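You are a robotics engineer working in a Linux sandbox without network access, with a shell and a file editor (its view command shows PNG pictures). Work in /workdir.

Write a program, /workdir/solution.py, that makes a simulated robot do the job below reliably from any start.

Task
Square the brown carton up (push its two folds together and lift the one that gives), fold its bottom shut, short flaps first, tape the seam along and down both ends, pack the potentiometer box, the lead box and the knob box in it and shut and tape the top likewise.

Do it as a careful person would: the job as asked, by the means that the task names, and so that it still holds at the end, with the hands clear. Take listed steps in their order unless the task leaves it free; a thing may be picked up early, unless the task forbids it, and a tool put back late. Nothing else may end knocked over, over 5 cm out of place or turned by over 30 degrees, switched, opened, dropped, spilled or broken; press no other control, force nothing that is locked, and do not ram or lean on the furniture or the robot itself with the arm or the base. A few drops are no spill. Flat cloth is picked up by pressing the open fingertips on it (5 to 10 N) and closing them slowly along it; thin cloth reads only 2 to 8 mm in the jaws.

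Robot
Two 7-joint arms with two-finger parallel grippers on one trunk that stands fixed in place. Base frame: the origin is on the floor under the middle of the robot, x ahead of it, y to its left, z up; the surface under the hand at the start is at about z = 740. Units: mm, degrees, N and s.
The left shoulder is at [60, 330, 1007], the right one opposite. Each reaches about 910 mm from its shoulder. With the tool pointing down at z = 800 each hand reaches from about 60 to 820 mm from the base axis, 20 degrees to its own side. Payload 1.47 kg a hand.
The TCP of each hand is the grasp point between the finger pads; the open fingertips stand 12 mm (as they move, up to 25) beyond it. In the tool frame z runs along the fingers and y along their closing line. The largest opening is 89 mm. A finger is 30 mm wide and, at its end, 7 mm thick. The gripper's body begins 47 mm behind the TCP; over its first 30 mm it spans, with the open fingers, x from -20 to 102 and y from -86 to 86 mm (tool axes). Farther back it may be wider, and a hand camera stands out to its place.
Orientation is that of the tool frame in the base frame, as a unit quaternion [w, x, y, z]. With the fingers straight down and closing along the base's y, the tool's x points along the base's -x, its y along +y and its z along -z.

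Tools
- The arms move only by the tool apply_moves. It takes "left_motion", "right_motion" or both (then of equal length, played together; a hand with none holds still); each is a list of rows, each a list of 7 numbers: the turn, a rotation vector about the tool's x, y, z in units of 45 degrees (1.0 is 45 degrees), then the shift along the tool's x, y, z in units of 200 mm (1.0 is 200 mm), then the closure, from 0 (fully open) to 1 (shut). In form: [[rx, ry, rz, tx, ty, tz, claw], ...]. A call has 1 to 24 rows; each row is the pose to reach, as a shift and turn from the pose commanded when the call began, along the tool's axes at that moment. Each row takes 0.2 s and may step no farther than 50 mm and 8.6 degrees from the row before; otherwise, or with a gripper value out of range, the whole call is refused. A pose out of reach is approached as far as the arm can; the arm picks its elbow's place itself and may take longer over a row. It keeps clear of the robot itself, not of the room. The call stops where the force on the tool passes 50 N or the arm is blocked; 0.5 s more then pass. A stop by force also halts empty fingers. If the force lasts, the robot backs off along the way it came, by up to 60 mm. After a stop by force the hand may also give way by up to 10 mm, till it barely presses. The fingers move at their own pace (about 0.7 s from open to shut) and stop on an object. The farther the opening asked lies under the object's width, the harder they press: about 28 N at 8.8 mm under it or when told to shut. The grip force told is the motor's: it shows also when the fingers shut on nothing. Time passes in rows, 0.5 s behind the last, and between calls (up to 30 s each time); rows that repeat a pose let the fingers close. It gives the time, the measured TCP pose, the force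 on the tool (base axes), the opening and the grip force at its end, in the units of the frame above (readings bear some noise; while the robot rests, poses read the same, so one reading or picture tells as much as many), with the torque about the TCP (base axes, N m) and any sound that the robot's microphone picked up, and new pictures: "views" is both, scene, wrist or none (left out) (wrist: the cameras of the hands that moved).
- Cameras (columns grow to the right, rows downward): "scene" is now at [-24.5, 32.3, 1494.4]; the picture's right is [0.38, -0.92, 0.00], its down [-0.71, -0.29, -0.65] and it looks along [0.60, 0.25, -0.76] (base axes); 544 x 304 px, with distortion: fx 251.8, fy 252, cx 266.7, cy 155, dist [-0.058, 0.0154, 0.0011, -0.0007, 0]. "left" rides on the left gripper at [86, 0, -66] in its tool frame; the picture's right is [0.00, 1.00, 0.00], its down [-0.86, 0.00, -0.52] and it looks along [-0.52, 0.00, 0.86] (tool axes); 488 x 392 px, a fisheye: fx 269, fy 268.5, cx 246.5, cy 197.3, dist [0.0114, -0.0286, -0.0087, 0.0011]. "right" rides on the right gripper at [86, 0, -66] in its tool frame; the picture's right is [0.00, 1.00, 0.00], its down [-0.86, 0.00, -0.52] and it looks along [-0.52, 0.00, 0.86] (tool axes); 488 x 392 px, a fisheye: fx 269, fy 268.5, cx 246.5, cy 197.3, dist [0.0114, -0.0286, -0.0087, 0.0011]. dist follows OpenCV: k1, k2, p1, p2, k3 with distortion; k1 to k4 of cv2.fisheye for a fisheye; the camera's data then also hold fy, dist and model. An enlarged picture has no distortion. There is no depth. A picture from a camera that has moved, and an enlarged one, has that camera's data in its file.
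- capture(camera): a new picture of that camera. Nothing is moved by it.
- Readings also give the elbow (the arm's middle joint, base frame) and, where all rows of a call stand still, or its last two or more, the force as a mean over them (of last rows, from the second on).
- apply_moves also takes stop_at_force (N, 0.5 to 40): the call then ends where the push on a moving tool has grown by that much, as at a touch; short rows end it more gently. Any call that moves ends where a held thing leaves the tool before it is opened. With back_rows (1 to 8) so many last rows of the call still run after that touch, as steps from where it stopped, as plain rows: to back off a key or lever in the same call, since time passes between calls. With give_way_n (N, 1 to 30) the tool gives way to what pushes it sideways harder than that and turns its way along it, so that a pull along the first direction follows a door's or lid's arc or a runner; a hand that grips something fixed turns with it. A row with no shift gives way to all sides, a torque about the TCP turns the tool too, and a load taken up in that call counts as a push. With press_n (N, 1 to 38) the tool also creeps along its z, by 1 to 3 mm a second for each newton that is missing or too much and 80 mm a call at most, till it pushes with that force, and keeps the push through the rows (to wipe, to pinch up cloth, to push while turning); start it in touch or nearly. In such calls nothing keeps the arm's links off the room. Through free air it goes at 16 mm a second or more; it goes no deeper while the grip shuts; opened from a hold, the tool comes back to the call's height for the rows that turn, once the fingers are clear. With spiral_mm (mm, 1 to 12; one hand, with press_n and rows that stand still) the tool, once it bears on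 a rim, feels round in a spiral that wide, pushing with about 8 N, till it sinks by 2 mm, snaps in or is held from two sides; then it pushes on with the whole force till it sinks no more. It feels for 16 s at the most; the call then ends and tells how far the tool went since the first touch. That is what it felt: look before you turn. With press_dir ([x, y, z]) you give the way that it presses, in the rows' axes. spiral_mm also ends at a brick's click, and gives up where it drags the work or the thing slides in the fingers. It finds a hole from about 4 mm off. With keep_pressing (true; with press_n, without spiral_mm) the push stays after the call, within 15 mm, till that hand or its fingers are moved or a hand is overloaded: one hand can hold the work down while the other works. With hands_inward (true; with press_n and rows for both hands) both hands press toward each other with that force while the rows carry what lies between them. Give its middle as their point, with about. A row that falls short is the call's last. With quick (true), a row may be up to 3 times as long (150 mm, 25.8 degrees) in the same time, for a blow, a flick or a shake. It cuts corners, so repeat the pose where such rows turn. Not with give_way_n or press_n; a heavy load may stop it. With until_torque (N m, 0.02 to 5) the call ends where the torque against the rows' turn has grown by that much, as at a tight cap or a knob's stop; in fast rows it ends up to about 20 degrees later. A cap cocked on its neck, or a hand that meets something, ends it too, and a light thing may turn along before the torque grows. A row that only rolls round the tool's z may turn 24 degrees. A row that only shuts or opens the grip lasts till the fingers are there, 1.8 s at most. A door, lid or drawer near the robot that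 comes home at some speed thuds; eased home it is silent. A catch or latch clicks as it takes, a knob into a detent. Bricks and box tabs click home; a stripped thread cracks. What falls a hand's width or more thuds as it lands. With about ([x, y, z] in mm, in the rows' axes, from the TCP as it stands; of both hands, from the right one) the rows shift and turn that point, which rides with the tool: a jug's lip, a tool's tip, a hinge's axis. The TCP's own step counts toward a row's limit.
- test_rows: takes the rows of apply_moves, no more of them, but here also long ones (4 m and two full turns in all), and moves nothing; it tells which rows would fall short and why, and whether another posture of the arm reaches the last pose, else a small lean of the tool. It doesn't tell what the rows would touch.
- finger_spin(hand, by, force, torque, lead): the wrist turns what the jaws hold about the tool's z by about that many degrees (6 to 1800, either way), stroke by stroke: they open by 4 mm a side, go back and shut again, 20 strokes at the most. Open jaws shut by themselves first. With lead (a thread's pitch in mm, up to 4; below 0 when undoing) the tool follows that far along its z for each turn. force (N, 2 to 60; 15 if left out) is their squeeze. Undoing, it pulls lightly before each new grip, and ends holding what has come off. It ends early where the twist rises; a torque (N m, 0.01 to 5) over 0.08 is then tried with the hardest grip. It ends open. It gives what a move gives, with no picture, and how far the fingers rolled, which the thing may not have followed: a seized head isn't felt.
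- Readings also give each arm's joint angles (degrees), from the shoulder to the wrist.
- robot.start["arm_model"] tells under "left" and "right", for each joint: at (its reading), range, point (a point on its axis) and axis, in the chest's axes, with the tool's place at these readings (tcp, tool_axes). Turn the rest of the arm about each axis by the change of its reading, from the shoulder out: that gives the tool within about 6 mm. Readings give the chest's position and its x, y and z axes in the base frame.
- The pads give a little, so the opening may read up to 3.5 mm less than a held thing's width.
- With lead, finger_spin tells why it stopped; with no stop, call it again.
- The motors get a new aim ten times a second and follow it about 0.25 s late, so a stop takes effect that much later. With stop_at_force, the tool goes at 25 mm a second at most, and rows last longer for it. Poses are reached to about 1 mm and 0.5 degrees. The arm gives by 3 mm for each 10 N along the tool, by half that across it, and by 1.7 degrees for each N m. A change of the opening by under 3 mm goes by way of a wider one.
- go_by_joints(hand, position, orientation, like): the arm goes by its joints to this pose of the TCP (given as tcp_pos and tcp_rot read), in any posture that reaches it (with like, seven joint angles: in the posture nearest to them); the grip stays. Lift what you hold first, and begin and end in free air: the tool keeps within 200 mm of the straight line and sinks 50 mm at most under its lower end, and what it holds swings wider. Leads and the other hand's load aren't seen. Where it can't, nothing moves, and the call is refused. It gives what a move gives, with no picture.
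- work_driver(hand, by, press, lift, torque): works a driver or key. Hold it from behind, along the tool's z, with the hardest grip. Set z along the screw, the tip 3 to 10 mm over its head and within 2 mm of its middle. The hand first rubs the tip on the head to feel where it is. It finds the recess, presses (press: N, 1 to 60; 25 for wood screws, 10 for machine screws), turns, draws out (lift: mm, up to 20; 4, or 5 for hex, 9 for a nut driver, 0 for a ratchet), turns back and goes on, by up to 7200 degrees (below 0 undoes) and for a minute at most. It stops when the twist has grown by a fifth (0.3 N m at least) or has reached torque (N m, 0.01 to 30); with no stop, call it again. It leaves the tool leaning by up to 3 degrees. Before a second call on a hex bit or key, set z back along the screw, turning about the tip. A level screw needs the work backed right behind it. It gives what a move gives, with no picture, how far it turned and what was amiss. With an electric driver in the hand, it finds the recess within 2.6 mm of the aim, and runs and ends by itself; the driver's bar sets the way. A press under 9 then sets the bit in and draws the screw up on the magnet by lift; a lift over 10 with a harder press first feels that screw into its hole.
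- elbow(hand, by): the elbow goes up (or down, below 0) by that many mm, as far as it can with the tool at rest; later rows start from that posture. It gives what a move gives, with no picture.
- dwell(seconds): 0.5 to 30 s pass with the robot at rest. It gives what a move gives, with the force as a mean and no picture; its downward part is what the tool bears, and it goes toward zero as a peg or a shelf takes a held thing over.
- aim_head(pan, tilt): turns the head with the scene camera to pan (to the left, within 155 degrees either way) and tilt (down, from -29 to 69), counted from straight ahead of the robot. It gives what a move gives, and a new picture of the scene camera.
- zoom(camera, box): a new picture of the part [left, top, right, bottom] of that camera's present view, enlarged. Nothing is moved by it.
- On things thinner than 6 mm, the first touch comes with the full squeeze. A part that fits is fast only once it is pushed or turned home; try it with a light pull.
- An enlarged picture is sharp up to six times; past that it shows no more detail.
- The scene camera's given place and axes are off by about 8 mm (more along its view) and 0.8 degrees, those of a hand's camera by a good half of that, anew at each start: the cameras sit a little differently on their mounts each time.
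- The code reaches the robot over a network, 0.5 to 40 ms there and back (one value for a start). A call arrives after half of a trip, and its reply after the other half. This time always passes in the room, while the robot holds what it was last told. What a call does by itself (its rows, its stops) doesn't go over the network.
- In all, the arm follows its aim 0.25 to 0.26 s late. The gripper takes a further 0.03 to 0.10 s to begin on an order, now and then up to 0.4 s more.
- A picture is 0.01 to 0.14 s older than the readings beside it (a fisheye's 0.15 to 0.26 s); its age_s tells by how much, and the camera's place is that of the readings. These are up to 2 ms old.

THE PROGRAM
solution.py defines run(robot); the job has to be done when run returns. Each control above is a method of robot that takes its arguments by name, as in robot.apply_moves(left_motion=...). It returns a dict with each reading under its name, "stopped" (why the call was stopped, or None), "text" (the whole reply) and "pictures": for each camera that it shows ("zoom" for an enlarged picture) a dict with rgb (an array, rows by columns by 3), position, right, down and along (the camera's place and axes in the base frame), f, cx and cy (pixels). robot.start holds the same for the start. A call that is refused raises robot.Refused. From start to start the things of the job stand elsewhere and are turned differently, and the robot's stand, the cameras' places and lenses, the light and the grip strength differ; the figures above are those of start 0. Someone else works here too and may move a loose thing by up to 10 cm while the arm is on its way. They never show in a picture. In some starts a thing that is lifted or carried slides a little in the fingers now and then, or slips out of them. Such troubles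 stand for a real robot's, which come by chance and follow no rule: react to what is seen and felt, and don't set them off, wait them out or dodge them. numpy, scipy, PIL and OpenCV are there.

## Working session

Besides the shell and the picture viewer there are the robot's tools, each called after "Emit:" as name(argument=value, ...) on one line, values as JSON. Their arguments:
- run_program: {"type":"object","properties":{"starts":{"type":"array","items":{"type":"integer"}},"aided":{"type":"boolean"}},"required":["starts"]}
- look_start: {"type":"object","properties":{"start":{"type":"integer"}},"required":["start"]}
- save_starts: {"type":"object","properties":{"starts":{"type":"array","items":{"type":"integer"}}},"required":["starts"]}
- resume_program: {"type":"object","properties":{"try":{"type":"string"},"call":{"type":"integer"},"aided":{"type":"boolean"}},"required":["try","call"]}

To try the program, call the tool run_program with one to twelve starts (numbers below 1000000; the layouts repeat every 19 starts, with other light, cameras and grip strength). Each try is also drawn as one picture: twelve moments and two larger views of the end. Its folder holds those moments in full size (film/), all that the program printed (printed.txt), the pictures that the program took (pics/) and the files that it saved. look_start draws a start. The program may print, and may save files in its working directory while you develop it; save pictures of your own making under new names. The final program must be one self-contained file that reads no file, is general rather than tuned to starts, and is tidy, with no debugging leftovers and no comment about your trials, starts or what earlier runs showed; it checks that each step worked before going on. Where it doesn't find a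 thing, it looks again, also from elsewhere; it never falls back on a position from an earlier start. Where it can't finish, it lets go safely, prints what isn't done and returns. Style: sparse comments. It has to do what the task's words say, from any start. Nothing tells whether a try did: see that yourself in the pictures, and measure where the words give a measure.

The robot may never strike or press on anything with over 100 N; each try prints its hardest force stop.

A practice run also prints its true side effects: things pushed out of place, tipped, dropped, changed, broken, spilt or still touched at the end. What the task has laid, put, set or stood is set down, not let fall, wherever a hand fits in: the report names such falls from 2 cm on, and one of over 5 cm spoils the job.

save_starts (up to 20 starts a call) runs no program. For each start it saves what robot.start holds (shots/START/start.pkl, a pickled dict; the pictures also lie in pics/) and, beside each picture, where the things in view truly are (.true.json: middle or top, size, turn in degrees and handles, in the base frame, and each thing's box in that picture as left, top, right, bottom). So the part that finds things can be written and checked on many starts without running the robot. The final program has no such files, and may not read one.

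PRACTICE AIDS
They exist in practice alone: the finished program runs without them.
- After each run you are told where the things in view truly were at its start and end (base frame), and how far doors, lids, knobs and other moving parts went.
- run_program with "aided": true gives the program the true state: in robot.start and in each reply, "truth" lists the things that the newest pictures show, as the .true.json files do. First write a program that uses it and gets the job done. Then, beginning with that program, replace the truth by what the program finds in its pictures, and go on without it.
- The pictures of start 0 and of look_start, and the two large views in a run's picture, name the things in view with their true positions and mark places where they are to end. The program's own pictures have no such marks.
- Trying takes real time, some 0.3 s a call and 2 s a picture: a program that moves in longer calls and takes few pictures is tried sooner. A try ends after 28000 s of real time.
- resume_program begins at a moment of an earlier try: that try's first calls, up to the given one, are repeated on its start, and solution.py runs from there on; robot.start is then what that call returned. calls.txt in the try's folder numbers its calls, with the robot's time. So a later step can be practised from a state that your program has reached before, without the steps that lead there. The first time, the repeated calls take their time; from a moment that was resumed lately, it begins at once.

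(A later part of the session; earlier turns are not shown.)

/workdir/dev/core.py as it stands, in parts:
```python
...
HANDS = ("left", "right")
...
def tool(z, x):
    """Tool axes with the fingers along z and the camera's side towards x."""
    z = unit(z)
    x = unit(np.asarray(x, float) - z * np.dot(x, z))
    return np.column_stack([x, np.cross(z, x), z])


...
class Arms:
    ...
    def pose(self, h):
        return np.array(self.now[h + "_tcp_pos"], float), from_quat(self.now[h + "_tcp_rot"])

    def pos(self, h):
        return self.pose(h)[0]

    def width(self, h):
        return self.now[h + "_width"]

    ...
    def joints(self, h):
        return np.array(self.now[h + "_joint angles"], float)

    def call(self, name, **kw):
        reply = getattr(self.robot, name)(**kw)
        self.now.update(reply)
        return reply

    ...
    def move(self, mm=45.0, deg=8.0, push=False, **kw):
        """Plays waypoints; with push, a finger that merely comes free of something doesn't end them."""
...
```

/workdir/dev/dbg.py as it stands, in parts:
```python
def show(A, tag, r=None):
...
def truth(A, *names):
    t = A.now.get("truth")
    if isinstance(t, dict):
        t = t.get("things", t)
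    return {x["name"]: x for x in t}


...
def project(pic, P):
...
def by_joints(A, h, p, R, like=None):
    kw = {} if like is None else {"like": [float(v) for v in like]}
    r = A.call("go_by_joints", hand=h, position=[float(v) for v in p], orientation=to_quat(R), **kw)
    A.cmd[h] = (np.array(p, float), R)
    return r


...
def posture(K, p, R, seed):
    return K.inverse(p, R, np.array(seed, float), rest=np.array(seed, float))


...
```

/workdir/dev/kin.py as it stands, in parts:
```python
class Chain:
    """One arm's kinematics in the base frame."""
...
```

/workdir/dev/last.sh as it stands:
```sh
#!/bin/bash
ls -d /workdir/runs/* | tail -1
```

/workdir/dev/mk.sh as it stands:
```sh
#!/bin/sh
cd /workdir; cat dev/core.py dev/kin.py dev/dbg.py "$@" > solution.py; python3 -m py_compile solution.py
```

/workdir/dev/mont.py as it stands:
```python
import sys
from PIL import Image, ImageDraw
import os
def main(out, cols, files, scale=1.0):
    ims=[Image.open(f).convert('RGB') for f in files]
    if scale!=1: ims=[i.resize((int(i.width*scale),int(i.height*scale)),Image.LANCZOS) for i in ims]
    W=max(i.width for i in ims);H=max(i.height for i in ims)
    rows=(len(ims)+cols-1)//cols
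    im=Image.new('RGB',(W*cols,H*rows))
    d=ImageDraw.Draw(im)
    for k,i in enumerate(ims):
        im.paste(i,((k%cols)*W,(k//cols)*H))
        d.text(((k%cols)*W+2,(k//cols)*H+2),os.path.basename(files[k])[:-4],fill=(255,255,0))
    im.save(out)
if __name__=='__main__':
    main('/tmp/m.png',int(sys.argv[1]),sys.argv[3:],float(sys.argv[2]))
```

```bash
cd /workdir; cat > dev/e1.py <<'E'


def run(robot):
    import pickle
    A = Arms(robot)
    K = {h: Chain(robot.start, h) for h in HANDS}
    out = {}
    def keep(tag, pic):
        out[tag] = dict(pic=pic, truth=truth(A), pose={h: A.pose(h) for h in HANDS}, width={h: A.width(h) for h in HANDS})
    def zoom(cam, full, P, r):
        uv = project(full, np.array(P) + r * np.array([[1, 1, 0], [1, -1, 0], [-1, 1, 0], [-1, -1, 0]]))
        H, W = full["rgb"].shape[:2]
        lo, hi = np.maximum(uv.min(0), 0), np.minimum(uv.max(0), [W, H])
        return A.call("zoom", camera=cam, box=[int(lo[0]), int(lo[1]), int(hi[0]), int(hi[1])])["pictures"]["zoom"]
    for h, s, seed in (("right", -1, [0, -30, 0, 125, 0, 90, -90]), ("left", 1, [0, -30, 0, 125, 0, 90, 90])):
        p, R = np.array([340, s * 400, 1100.]), tool(-Z, s * Y)
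        by_joints(A, h, p, R, posture(K[h], p, R, seed)[0])
        print(h, A.joints(h), A.now["clock"])
    full = A.call("aim_head", pan=0, tilt=52)["pictures"]["scene"]
    keep("scene", full)
    T = truth(A)
    keep("carton", zoom("scene", full, np.array(T["brown carton"]["centre"]) - 75 * Y, 230))
    keep("boxes", zoom("scene", full, [530, 350, 760], 250))
    keep("gun", zoom("scene", full, T["red tape gun"]["centre"], 190))
    for h in HANDS:
        keep(h, A.call("capture", camera=h)["pictures"][h])
    for k, (x, y, z) in enumerate(((400, 260, 860), (530, 90, 950))):
        A.move(**{h: [(np.array([x, s * y, z]), tool(-s * Y - 0.9 * Z + 0.3 * X, s * Y - 0.5 * X))] * 2 for h, s in zip(HANDS, (1, -1))})
        show(A, "cal"); print(A.joints("left"), A.joints("right"))
        for h in HANDS:
            keep(f"cal{k}{h}", zoom("scene", full, A.pos(h), 80))
    for h in HANDS:
        keep("near" + h, A.call("capture", camera=h)["pictures"][h])
    pickle.dump(out, open("data.pkl", "wb"))
E
dev/mk.sh dev/e1.py
```

```text
(no output)
```

Emit:
run_program(starts=[0,7], aided=true)

```text
start 0: the program ran to its end; ended at 12 s after 16 calls; force stops 0; side effects: none; picture: runs/038_start0/film.png
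truly, at the start (base frame, mm): brown carton middle [515.0, 99.0, 742.0], turned -76.0 degrees; potentiometer box middle [518.0, 340.0, 760.0], turned -14.0 degrees; brown carton inside top [472.0, 89.0, 818.0], turned -76.0 degrees; lead box middle [495.0, 498.0, 760.0], turned 79.0 degrees; knob box middle [719.0, 398.0, 760.0], turned -140.0 degrees; brown carton back bottom flap middle [464.0, -67.0, 751.0], turned to 0.0 degrees (shut 90.0, open 0.0); brown carton back wall middle [551.0, -47.0, 751.0], turned to 178.0 degrees (shut 90.0, open 0.0); brown carton front bottom flap middle [429.0, 78.0, 742.0], turned to 0.0 degrees (shut 90.0, open 0.0); brown carton left bottom flap middle [425.0, 113.0, 748.0], turned to 0.0 degrees (shut 90.0, open 0.0); brown carton left wall middle [507.0, 133.0, 748.0], turned to 2.0 degrees (shut 90.0, open 0.0); brown carton back top flap middle [637.0, -26.0, 751.0], turned to 0.0 degrees (shut 90.0, open 0.0); brown carton front top flap middle [602.0, 120.0, 742.0], turned to 0.0 degrees (shut 90.0, open 0.0); red tape gun middle [521.0, -255.0, 769.0], turned 25.0 degrees; brown carton left top flap middle [590.0, 153.0, 748.0], turned to 0.0 degrees (shut 90.0, open 0.0); carton leaflet middle [835.0, -7.0, 873.0], turned -97.0 degrees
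truly, at the end (base frame, mm): potentiometer box middle [518.0, 340.0, 760.0], turned -14.0 degrees; brown carton inside top [472.0, 89.0, 818.0], turned -76.0 degrees; lead box middle [495.0, 498.0, 760.0], turned 79.0 degrees; knob box middle [719.0, 398.0, 760.0], turned -140.0 degrees; brown carton back wall middle [551.0, -47.0, 751.0], turned to 178.0 degrees (shut 90.0, open 0.0); brown carton left wall middle [507.0, 133.0, 748.0], turned to 2.0 degrees (shut 90.0, open 0.0); brown carton right wall middle [559.0, -81.0, 744.0], turned to 2.0 degrees (shut 90.0, open 0.0); brown carton back bottom flap middle [464.0, -67.0, 751.0], turned to 0.0 degrees (shut 90.0, open 0.0); brown carton left top flap middle [590.0, 153.0, 748.0], turned to 0.0 degrees (shut 90.0, open 0.0); brown carton front top flap middle [602.0, 120.0, 742.0], turned to 0.0 degrees (shut 90.0, open 0.0); brown carton left bottom flap middle [425.0, 113.0, 748.0], turned to 0.0 degrees (shut 90.0, open 0.0); brown carton front bottom flap middle [429.0, 78.0, 742.0], turned to 0.0 degrees (shut 90.0, open 0.0); brown carton back top flap middle [637.0, -26.0, 751.0], turned to 0.0 degrees (shut 90.0, open 0.0); brown carton right top flap middle [641.0, -61.0, 744.0], turned to -0.0 degrees (shut 90.0, open 0.0); red tape gun middle [521.0, -255.0, 769.0], turned 25.0 degrees; carton leaflet middle [835.0, -7.0, 873.0], turned -97.0 degrees
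truly, parts that move: brown carton back bottom flap turns from 90 (shut) to 0 (open) degrees: 0 at the start, 0 to 0 on the way, 0 at the end; brown carton back wall turns from 90 (shut) to 0 (open) degrees: 178 at the start, 178 to 178 on the way, 178 at the end; brown carton front bottom flap turns from 90 (shut) to 0 (open) degrees: 0 at the start, 0 to 0 on the way, 0 at the end; brown carton left bottom flap turns from 90 (shut) to 0 (open) degrees: 0 at the start, 0 to 0 on the way, 0 at the end; brown carton left wall turns from 90 (shut) to 0 (open) degrees: 2 at the start, 2 to 2 on the way, 2 at the end; brown carton back top flap turns from 90 (shut) to 0 (open) degrees: 0 at the start, 0 to 0 on the way, 0 at the end; brown carton front top flap turns from 90 (shut) to 0 (open) degrees: 0 at the start, 0 to 0 on the way, 0 at the end; brown carton left top flap turns from 90 (shut) to 0 (open) degrees: 0 at the start, 0 to 0 on the way, 0 at the end
right [-52.2 -41.6  24.  126.7  15.8  92.2  56.9] 4.6
left [ -2.5 -36.7  -7.7 127.1  -4.4  89.3  81.1] 6.5
cal t=10.2 | l p=[401.0, 258.5, 860.3] e=[1.0, -1.5, 0.3]/0.3 F=[1.0, -0.3, -0.1] w=88.7 | r p=[399.4, -259.9, 856.6] e=[-0.6, 0.1, -3.4]/0.3 F=[0.0, -0.6, -0.6] w=88.9
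[ 11.4 -11.4 -24.  156.7  63.4  51.2  59.7] [-47.3 -11.5  33.5 156.   70.5  60.7  54.8]
cal t=12.1 | l p=[530.9, 89.2, 948.9] e=[0.9, -0.8, -1.1]/0.3 F=[-0.8, 0.0, 1.2] w=88.7 | r p=[528.0, -87.8, 950.2] e=[-2.0, 2.2, 0.2]/0.2 F=[-0.3, -0.2, -0.2] w=88.9
[ 24.2   1.4  -8.6 129.9  70.6  42.8  84.4] [-32.8   1.2  49.1 130.5  69.8  41.6  85.1]

start 7: the program ran to its end; ended at 12 s after 16 calls; force stops 0; side effects: none; picture: runs/038_start7/film.png
truly, at the start (base frame, mm): brown carton middle [387.0, 84.0, 742.0], turned -53.0 degrees; potentiometer box middle [322.0, 373.0, 760.0], turned 36.0 degrees; brown carton inside top [352.0, 57.0, 818.0], turned -53.0 degrees; lead box middle [499.0, 290.0, 760.0], turned 115.0 degrees; knob box middle [621.0, 297.0, 760.0], turned -51.0 degrees; brown carton back top flap middle [549.0, 19.0, 751.0], turned to 0.0 degrees (shut 90.0, open 0.0); brown carton back wall middle [478.0, -35.0, 751.0], turned to 178.0 degrees (shut 90.0, open 0.0); carton leaflet middle [762.0, -34.0, 873.0], turned -106.0 degrees; brown carton back bottom flap middle [408.0, -89.0, 751.0], turned to 0.0 degrees (shut 90.0, open 0.0); brown carton front top flap middle [458.0, 138.0, 742.0], turned to 0.0 degrees (shut 90.0, open 0.0); brown carton left top flap middle [434.0, 164.0, 748.0], turned to 0.0 degrees (shut 90.0, open 0.0); brown carton left wall middle [366.0, 112.0, 748.0], turned to 2.0 degrees (shut 90.0, open 0.0); brown carton front bottom flap middle [317.0, 30.0, 742.0], turned to 0.0 degrees (shut 90.0, open 0.0); brown carton left bottom flap middle [299.0, 61.0, 748.0], turned to 0.0 degrees (shut 90.0, open 0.0)
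truly, at the end (base frame, mm): brown carton middle [387.0, 84.0, 742.0], turned -53.0 degrees; potentiometer box middle [322.0, 373.0, 760.0], turned 36.0 degrees; brown carton inside top [352.0, 57.0, 818.0], turned -53.0 degrees; lead box middle [499.0, 290.0, 760.0], turned 115.0 degrees; knob box middle [621.0, 297.0, 760.0], turned -51.0 degrees; brown carton right wall middle [500.0, -63.0, 744.0], turned to 2.0 degrees (shut 90.0, open 0.0); brown carton back top flap middle [549.0, 19.0, 751.0], turned to 0.0 degrees (shut 90.0, open 0.0); brown carton back wall middle [478.0, -35.0, 751.0], turned to 178.0 degrees (shut 90.0, open 0.0); brown carton front top flap middle [458.0, 138.0, 742.0], turned to 0.0 degrees (shut 90.0, open 0.0); brown carton back bottom flap middle [408.0, -89.0, 751.0], turned to 0.0 degrees (shut 90.0, open 0.0); brown carton left top flap middle [434.0, 164.0, 748.0], turned to 0.0 degrees (shut 90.0, open 0.0); brown carton left wall middle [366.0, 112.0, 748.0], turned to 2.0 degrees (shut 90.0, open 0.0); carton leaflet middle [762.0, -34.0, 873.0], turned -106.0 degrees; brown carton front bottom flap middle [317.0, 30.0, 742.0], turned to 0.0 degrees (shut 90.0, open 0.0); brown carton left bottom flap middle [299.0, 61.0, 748.0], turned to 0.0 degrees (shut 90.0, open 0.0); red tape gun middle [567.0, -405.0, 769.0], turned 1.0 degrees
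truly, parts that move: brown carton back top flap turns from 90 (shut) to 0 (open) degrees: 0 at the start, 0 to 0 on the way, 0 at the end; brown carton back wall turns from 90 (shut) to 0 (open) degrees: 178 at the start, 178 to 178 on the way, 178 at the end; brown carton back bottom flap turns from 90 (shut) to 0 (open) degrees: 0 at the start, 0 to 0 on the way, 0 at the end; brown carton front top flap turns from 90 (shut) to 0 (open) degrees: 0 at the start, 0 to 0 on the way, 0 at the end; brown carton left top flap turns from 90 (shut) to 0 (open) degrees: 0 at the start, 0 to 0 on the way, 0 at the end; brown carton left wall turns from 90 (shut) to 0 (open) degrees: 2 at the start, 2 to 2 on the way, 2 at the end; brown carton front bottom flap turns from 90 (shut) to 0 (open) degrees: 0 at the start, 0 to 0 on the way, 0 at the end; brown carton left bottom flap turns from 90 (shut) to 0 (open) degrees: 0 at the start, 0 to 0 on the way, 0 at the end
right [-52.2 -41.5  24.1 126.6  15.8  92.2  57.3] 4.6
left [ -2.6 -38.4  -5.9 128.7  -5.5  88.1  83.4] 6.7
cal t=10.2 | l p=[399.6, 258.9, 859.8] e=[-0.4, -1.1, -0.2]/0.3 F=[0.9, 0.6, -0.3] w=88.8 | r p=[401.1, -260.5, 861.0] e=[1.1, -0.5, 1.0]/0.2 F=[-0.5, 0.8, -0.8] w=88.7
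[ 11.7 -11.6 -24.6 156.9  63.4  51.3  59.2] [-47.3 -11.9  33.  155.6  70.2  61.5  55.3]
cal t=12.3 | l p=[531.5, 89.4, 949.2] e=[1.5, -0.6, -0.8]/0.1 F=[1.0, 0.2, -0.1] w=88.8 | r p=[529.1, -90.0, 949.4] e=[-0.9, 0.0, -0.6]/0.1 F=[-0.8, 0.1, 0.3] w=88.7
[ 24.5   1.4  -9.  129.9  70.9  42.9  84.2] [-32.8   1.5  48.7 130.5  70.1  41.9  84.6]
```

```bash
cd /workdir; ls runs | tail -2; ls $(dev/last.sh) $(dev/last.sh)/pics
```

```text
038_start0
038_start7
/workdir/runs/038_start7:
calls.txt
data.pkl
film
film.png
pics
printed.txt
solution.py

/workdir/runs/038_start7/pics:
000_left.json
000_left.png
000_right.json
000_right.png
000_scene.json
000_scene.png
004_scene.json
004_scene.png
005_zoom.json
005_zoom.png
006_zoom.json
006_zoom.png
007_zoom.json
007_zoom.png
008_left.json
008_left.png
009_right.json
009_right.png
011_zoom.json
011_zoom.png
012_zoom.json
012_zoom.png
014_zoom.json
014_zoom.png
015_zoom.json
015_zoom.png
016_left.json
016_left.png
017_right.json
017_right.png
```

```bash
cd /workdir; P=runs/038_start7/pics; python3 dev/mont.py 3 1 $P/004_scene.png $P/005_zoom.png $P/006_zoom.png $P/007_zoom.png $P/008_left.png $P/009_right.png $P/011_zoom.png $P/012_zoom.png $P/014_zoom.png $P/015_zoom.png $P/016_left.png
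```

```text
(no output)
```

View /tmp/m.png

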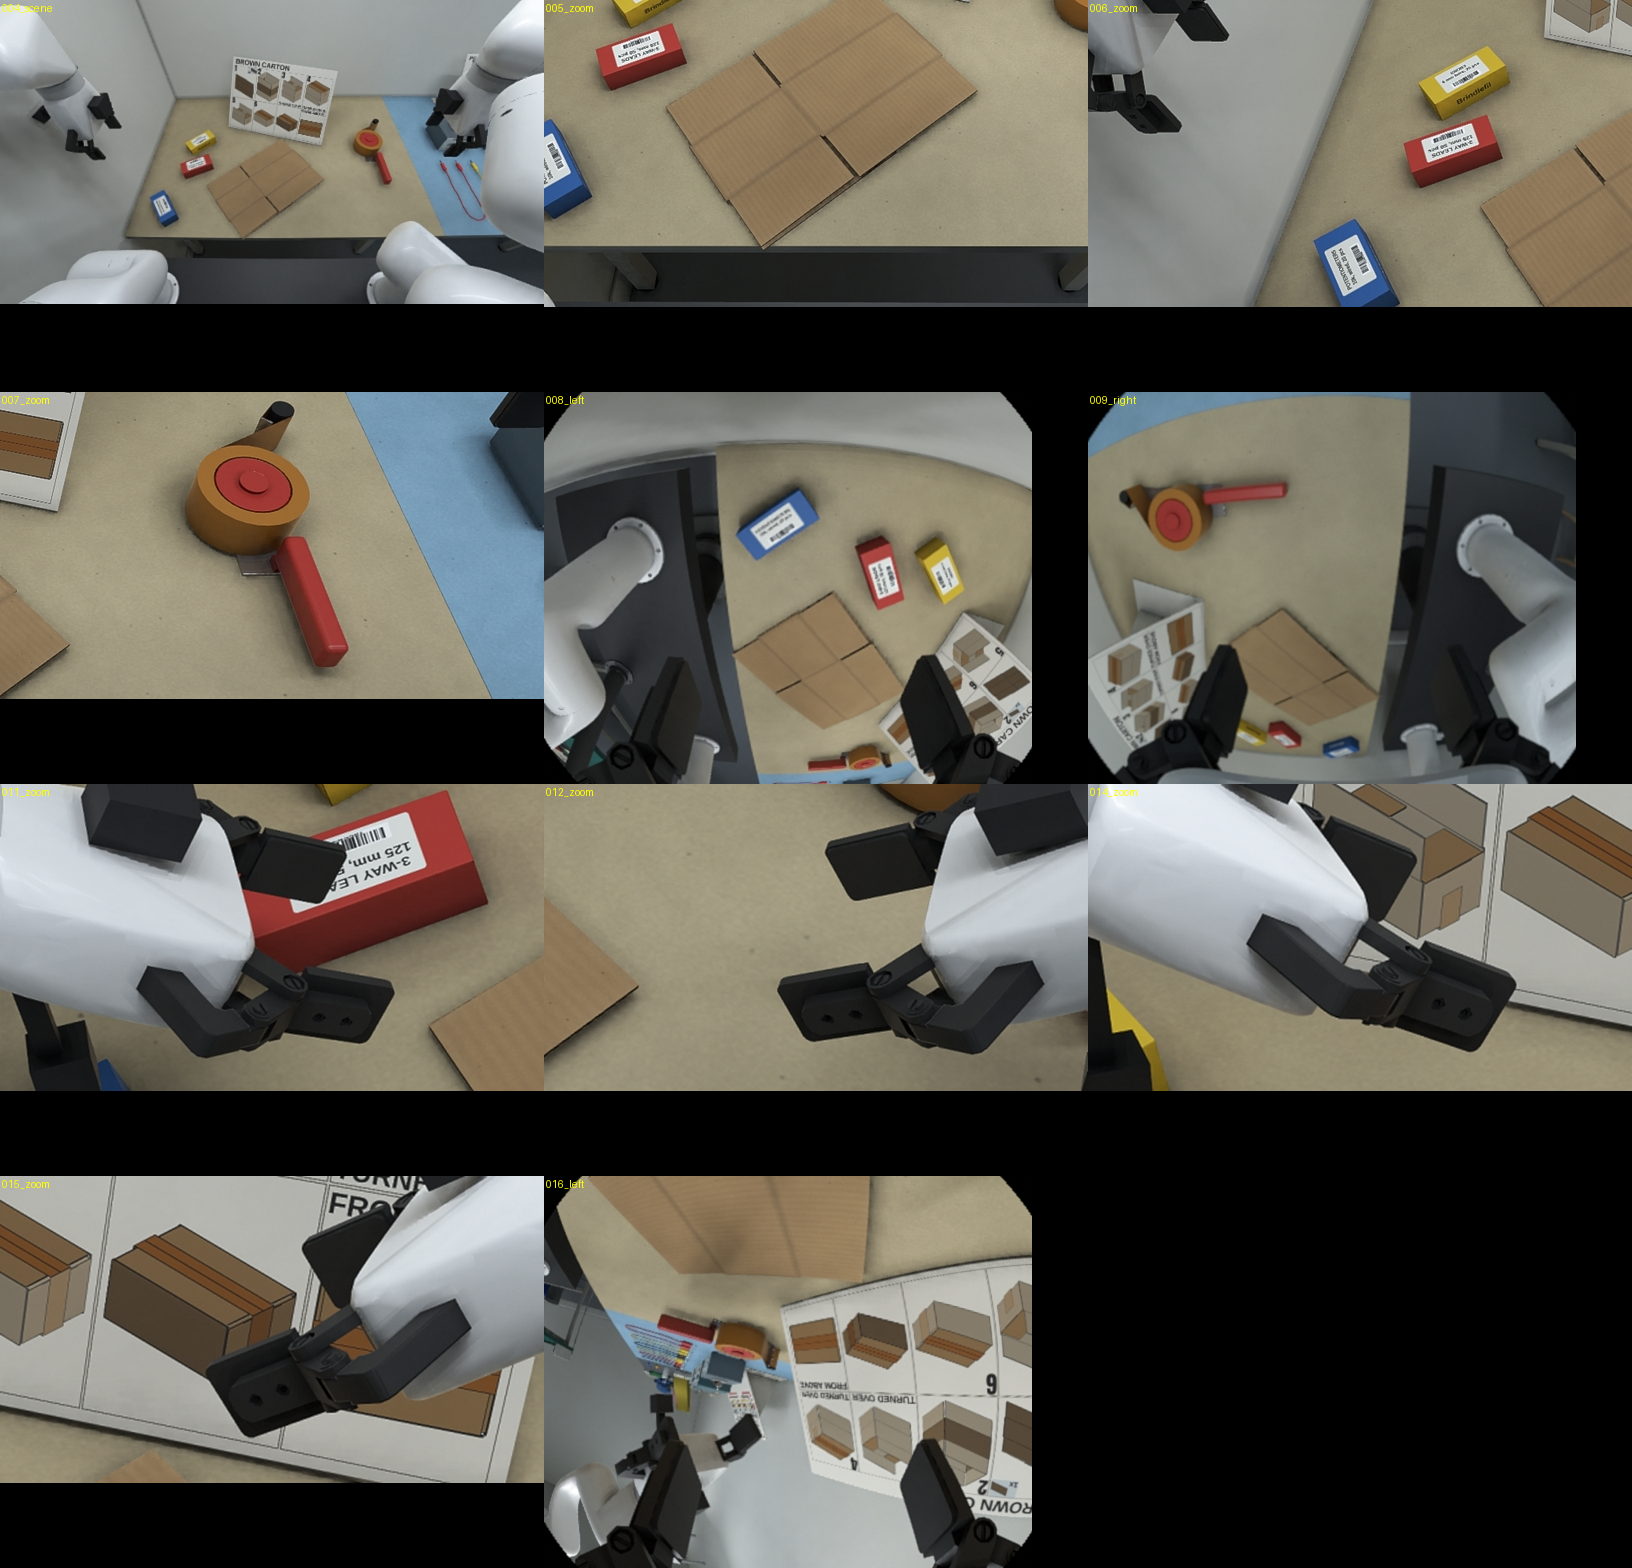

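```bash
cd /workdir; cat > dev/e1.py <<'E'


def run(robot):
    import pickle
    A = Arms(robot)
    K = {h: Chain(robot.start, h) for h in HANDS}
    out = {}
    def keep(tag, pic):
        out[tag] = dict(pic=pic, truth=truth(A), pose={h: A.pose(h) for h in HANDS}, width={h: A.width(h) for h in HANDS})
    def zoom(cam, full, P, r):
        uv = project(full, np.array(P) + r * np.array([[1, 0, 0], [0, -1, 0], [0, 1, 0], [-1, 0, 0], [0, 0, 0.5]]))
        H, W = full["rgb"].shape[:2]
        mid, half = (uv.min(0) + uv.max(0)) / 2, (uv.max(0) - uv.min(0)) / 2
        half = max(half[0] / W, half[1] / H) * np.array([W, H])
        mid = np.clip(mid, half, [W, H] - half)
        return A.call("zoom", camera=cam, box=[int(v) for v in np.r_[mid - half, mid + half]])["pictures"]["zoom"]
    for h, s, seed in (("right", -1, [0, -30, 0, 125, 0, 90, 90]), ("left", 1, [0, -30, 0, 125, 0, 90, 90])):
        p, R = np.array([340, s * 400, 1100.]), tool(-Z, s * Y)
        by_joints(A, h, p, R, posture(K[h], p, R, seed)[0])
    full = A.call("aim_head", pan=0, tilt=52)["pictures"]["scene"]
    keep("scene", full)
    T = truth(A)
    keep("carton", zoom("scene", full, (np.array(T["brown carton"]["centre"]) + T["brown carton back wall"]["centre"]) / 2, 240))
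    for n in ("potentiometer box", "lead box", "knob box"):
        keep(n, zoom("scene", full, T[n]["centre"], 100))
    keep("gun", zoom("scene", full, T["red tape gun"]["centre"], 190))
    for h in HANDS:
        keep(h, A.call("capture", camera=h)["pictures"][h])
    for k, (x, y, z) in enumerate(((420, 250, 860), (380, 75, 1000))):
        A.move(**{h: [(np.array([x, s * y, z]), tool(-s * Y - 0.9 * Z + 0.3 * X, s * Y + 0.7 * X))] * 3 for h, s in zip(HANDS, (1, -1))})
        for h in HANDS:
            keep(f"cal{k}{h}", zoom("scene", full, A.pos(h), 80))
    pickle.dump(out, open("data.pkl", "wb"))
    A.call("aim_head", pan=150, tilt=0)
E
dev/mk.sh dev/e1.py
```

```text
(no output)
```

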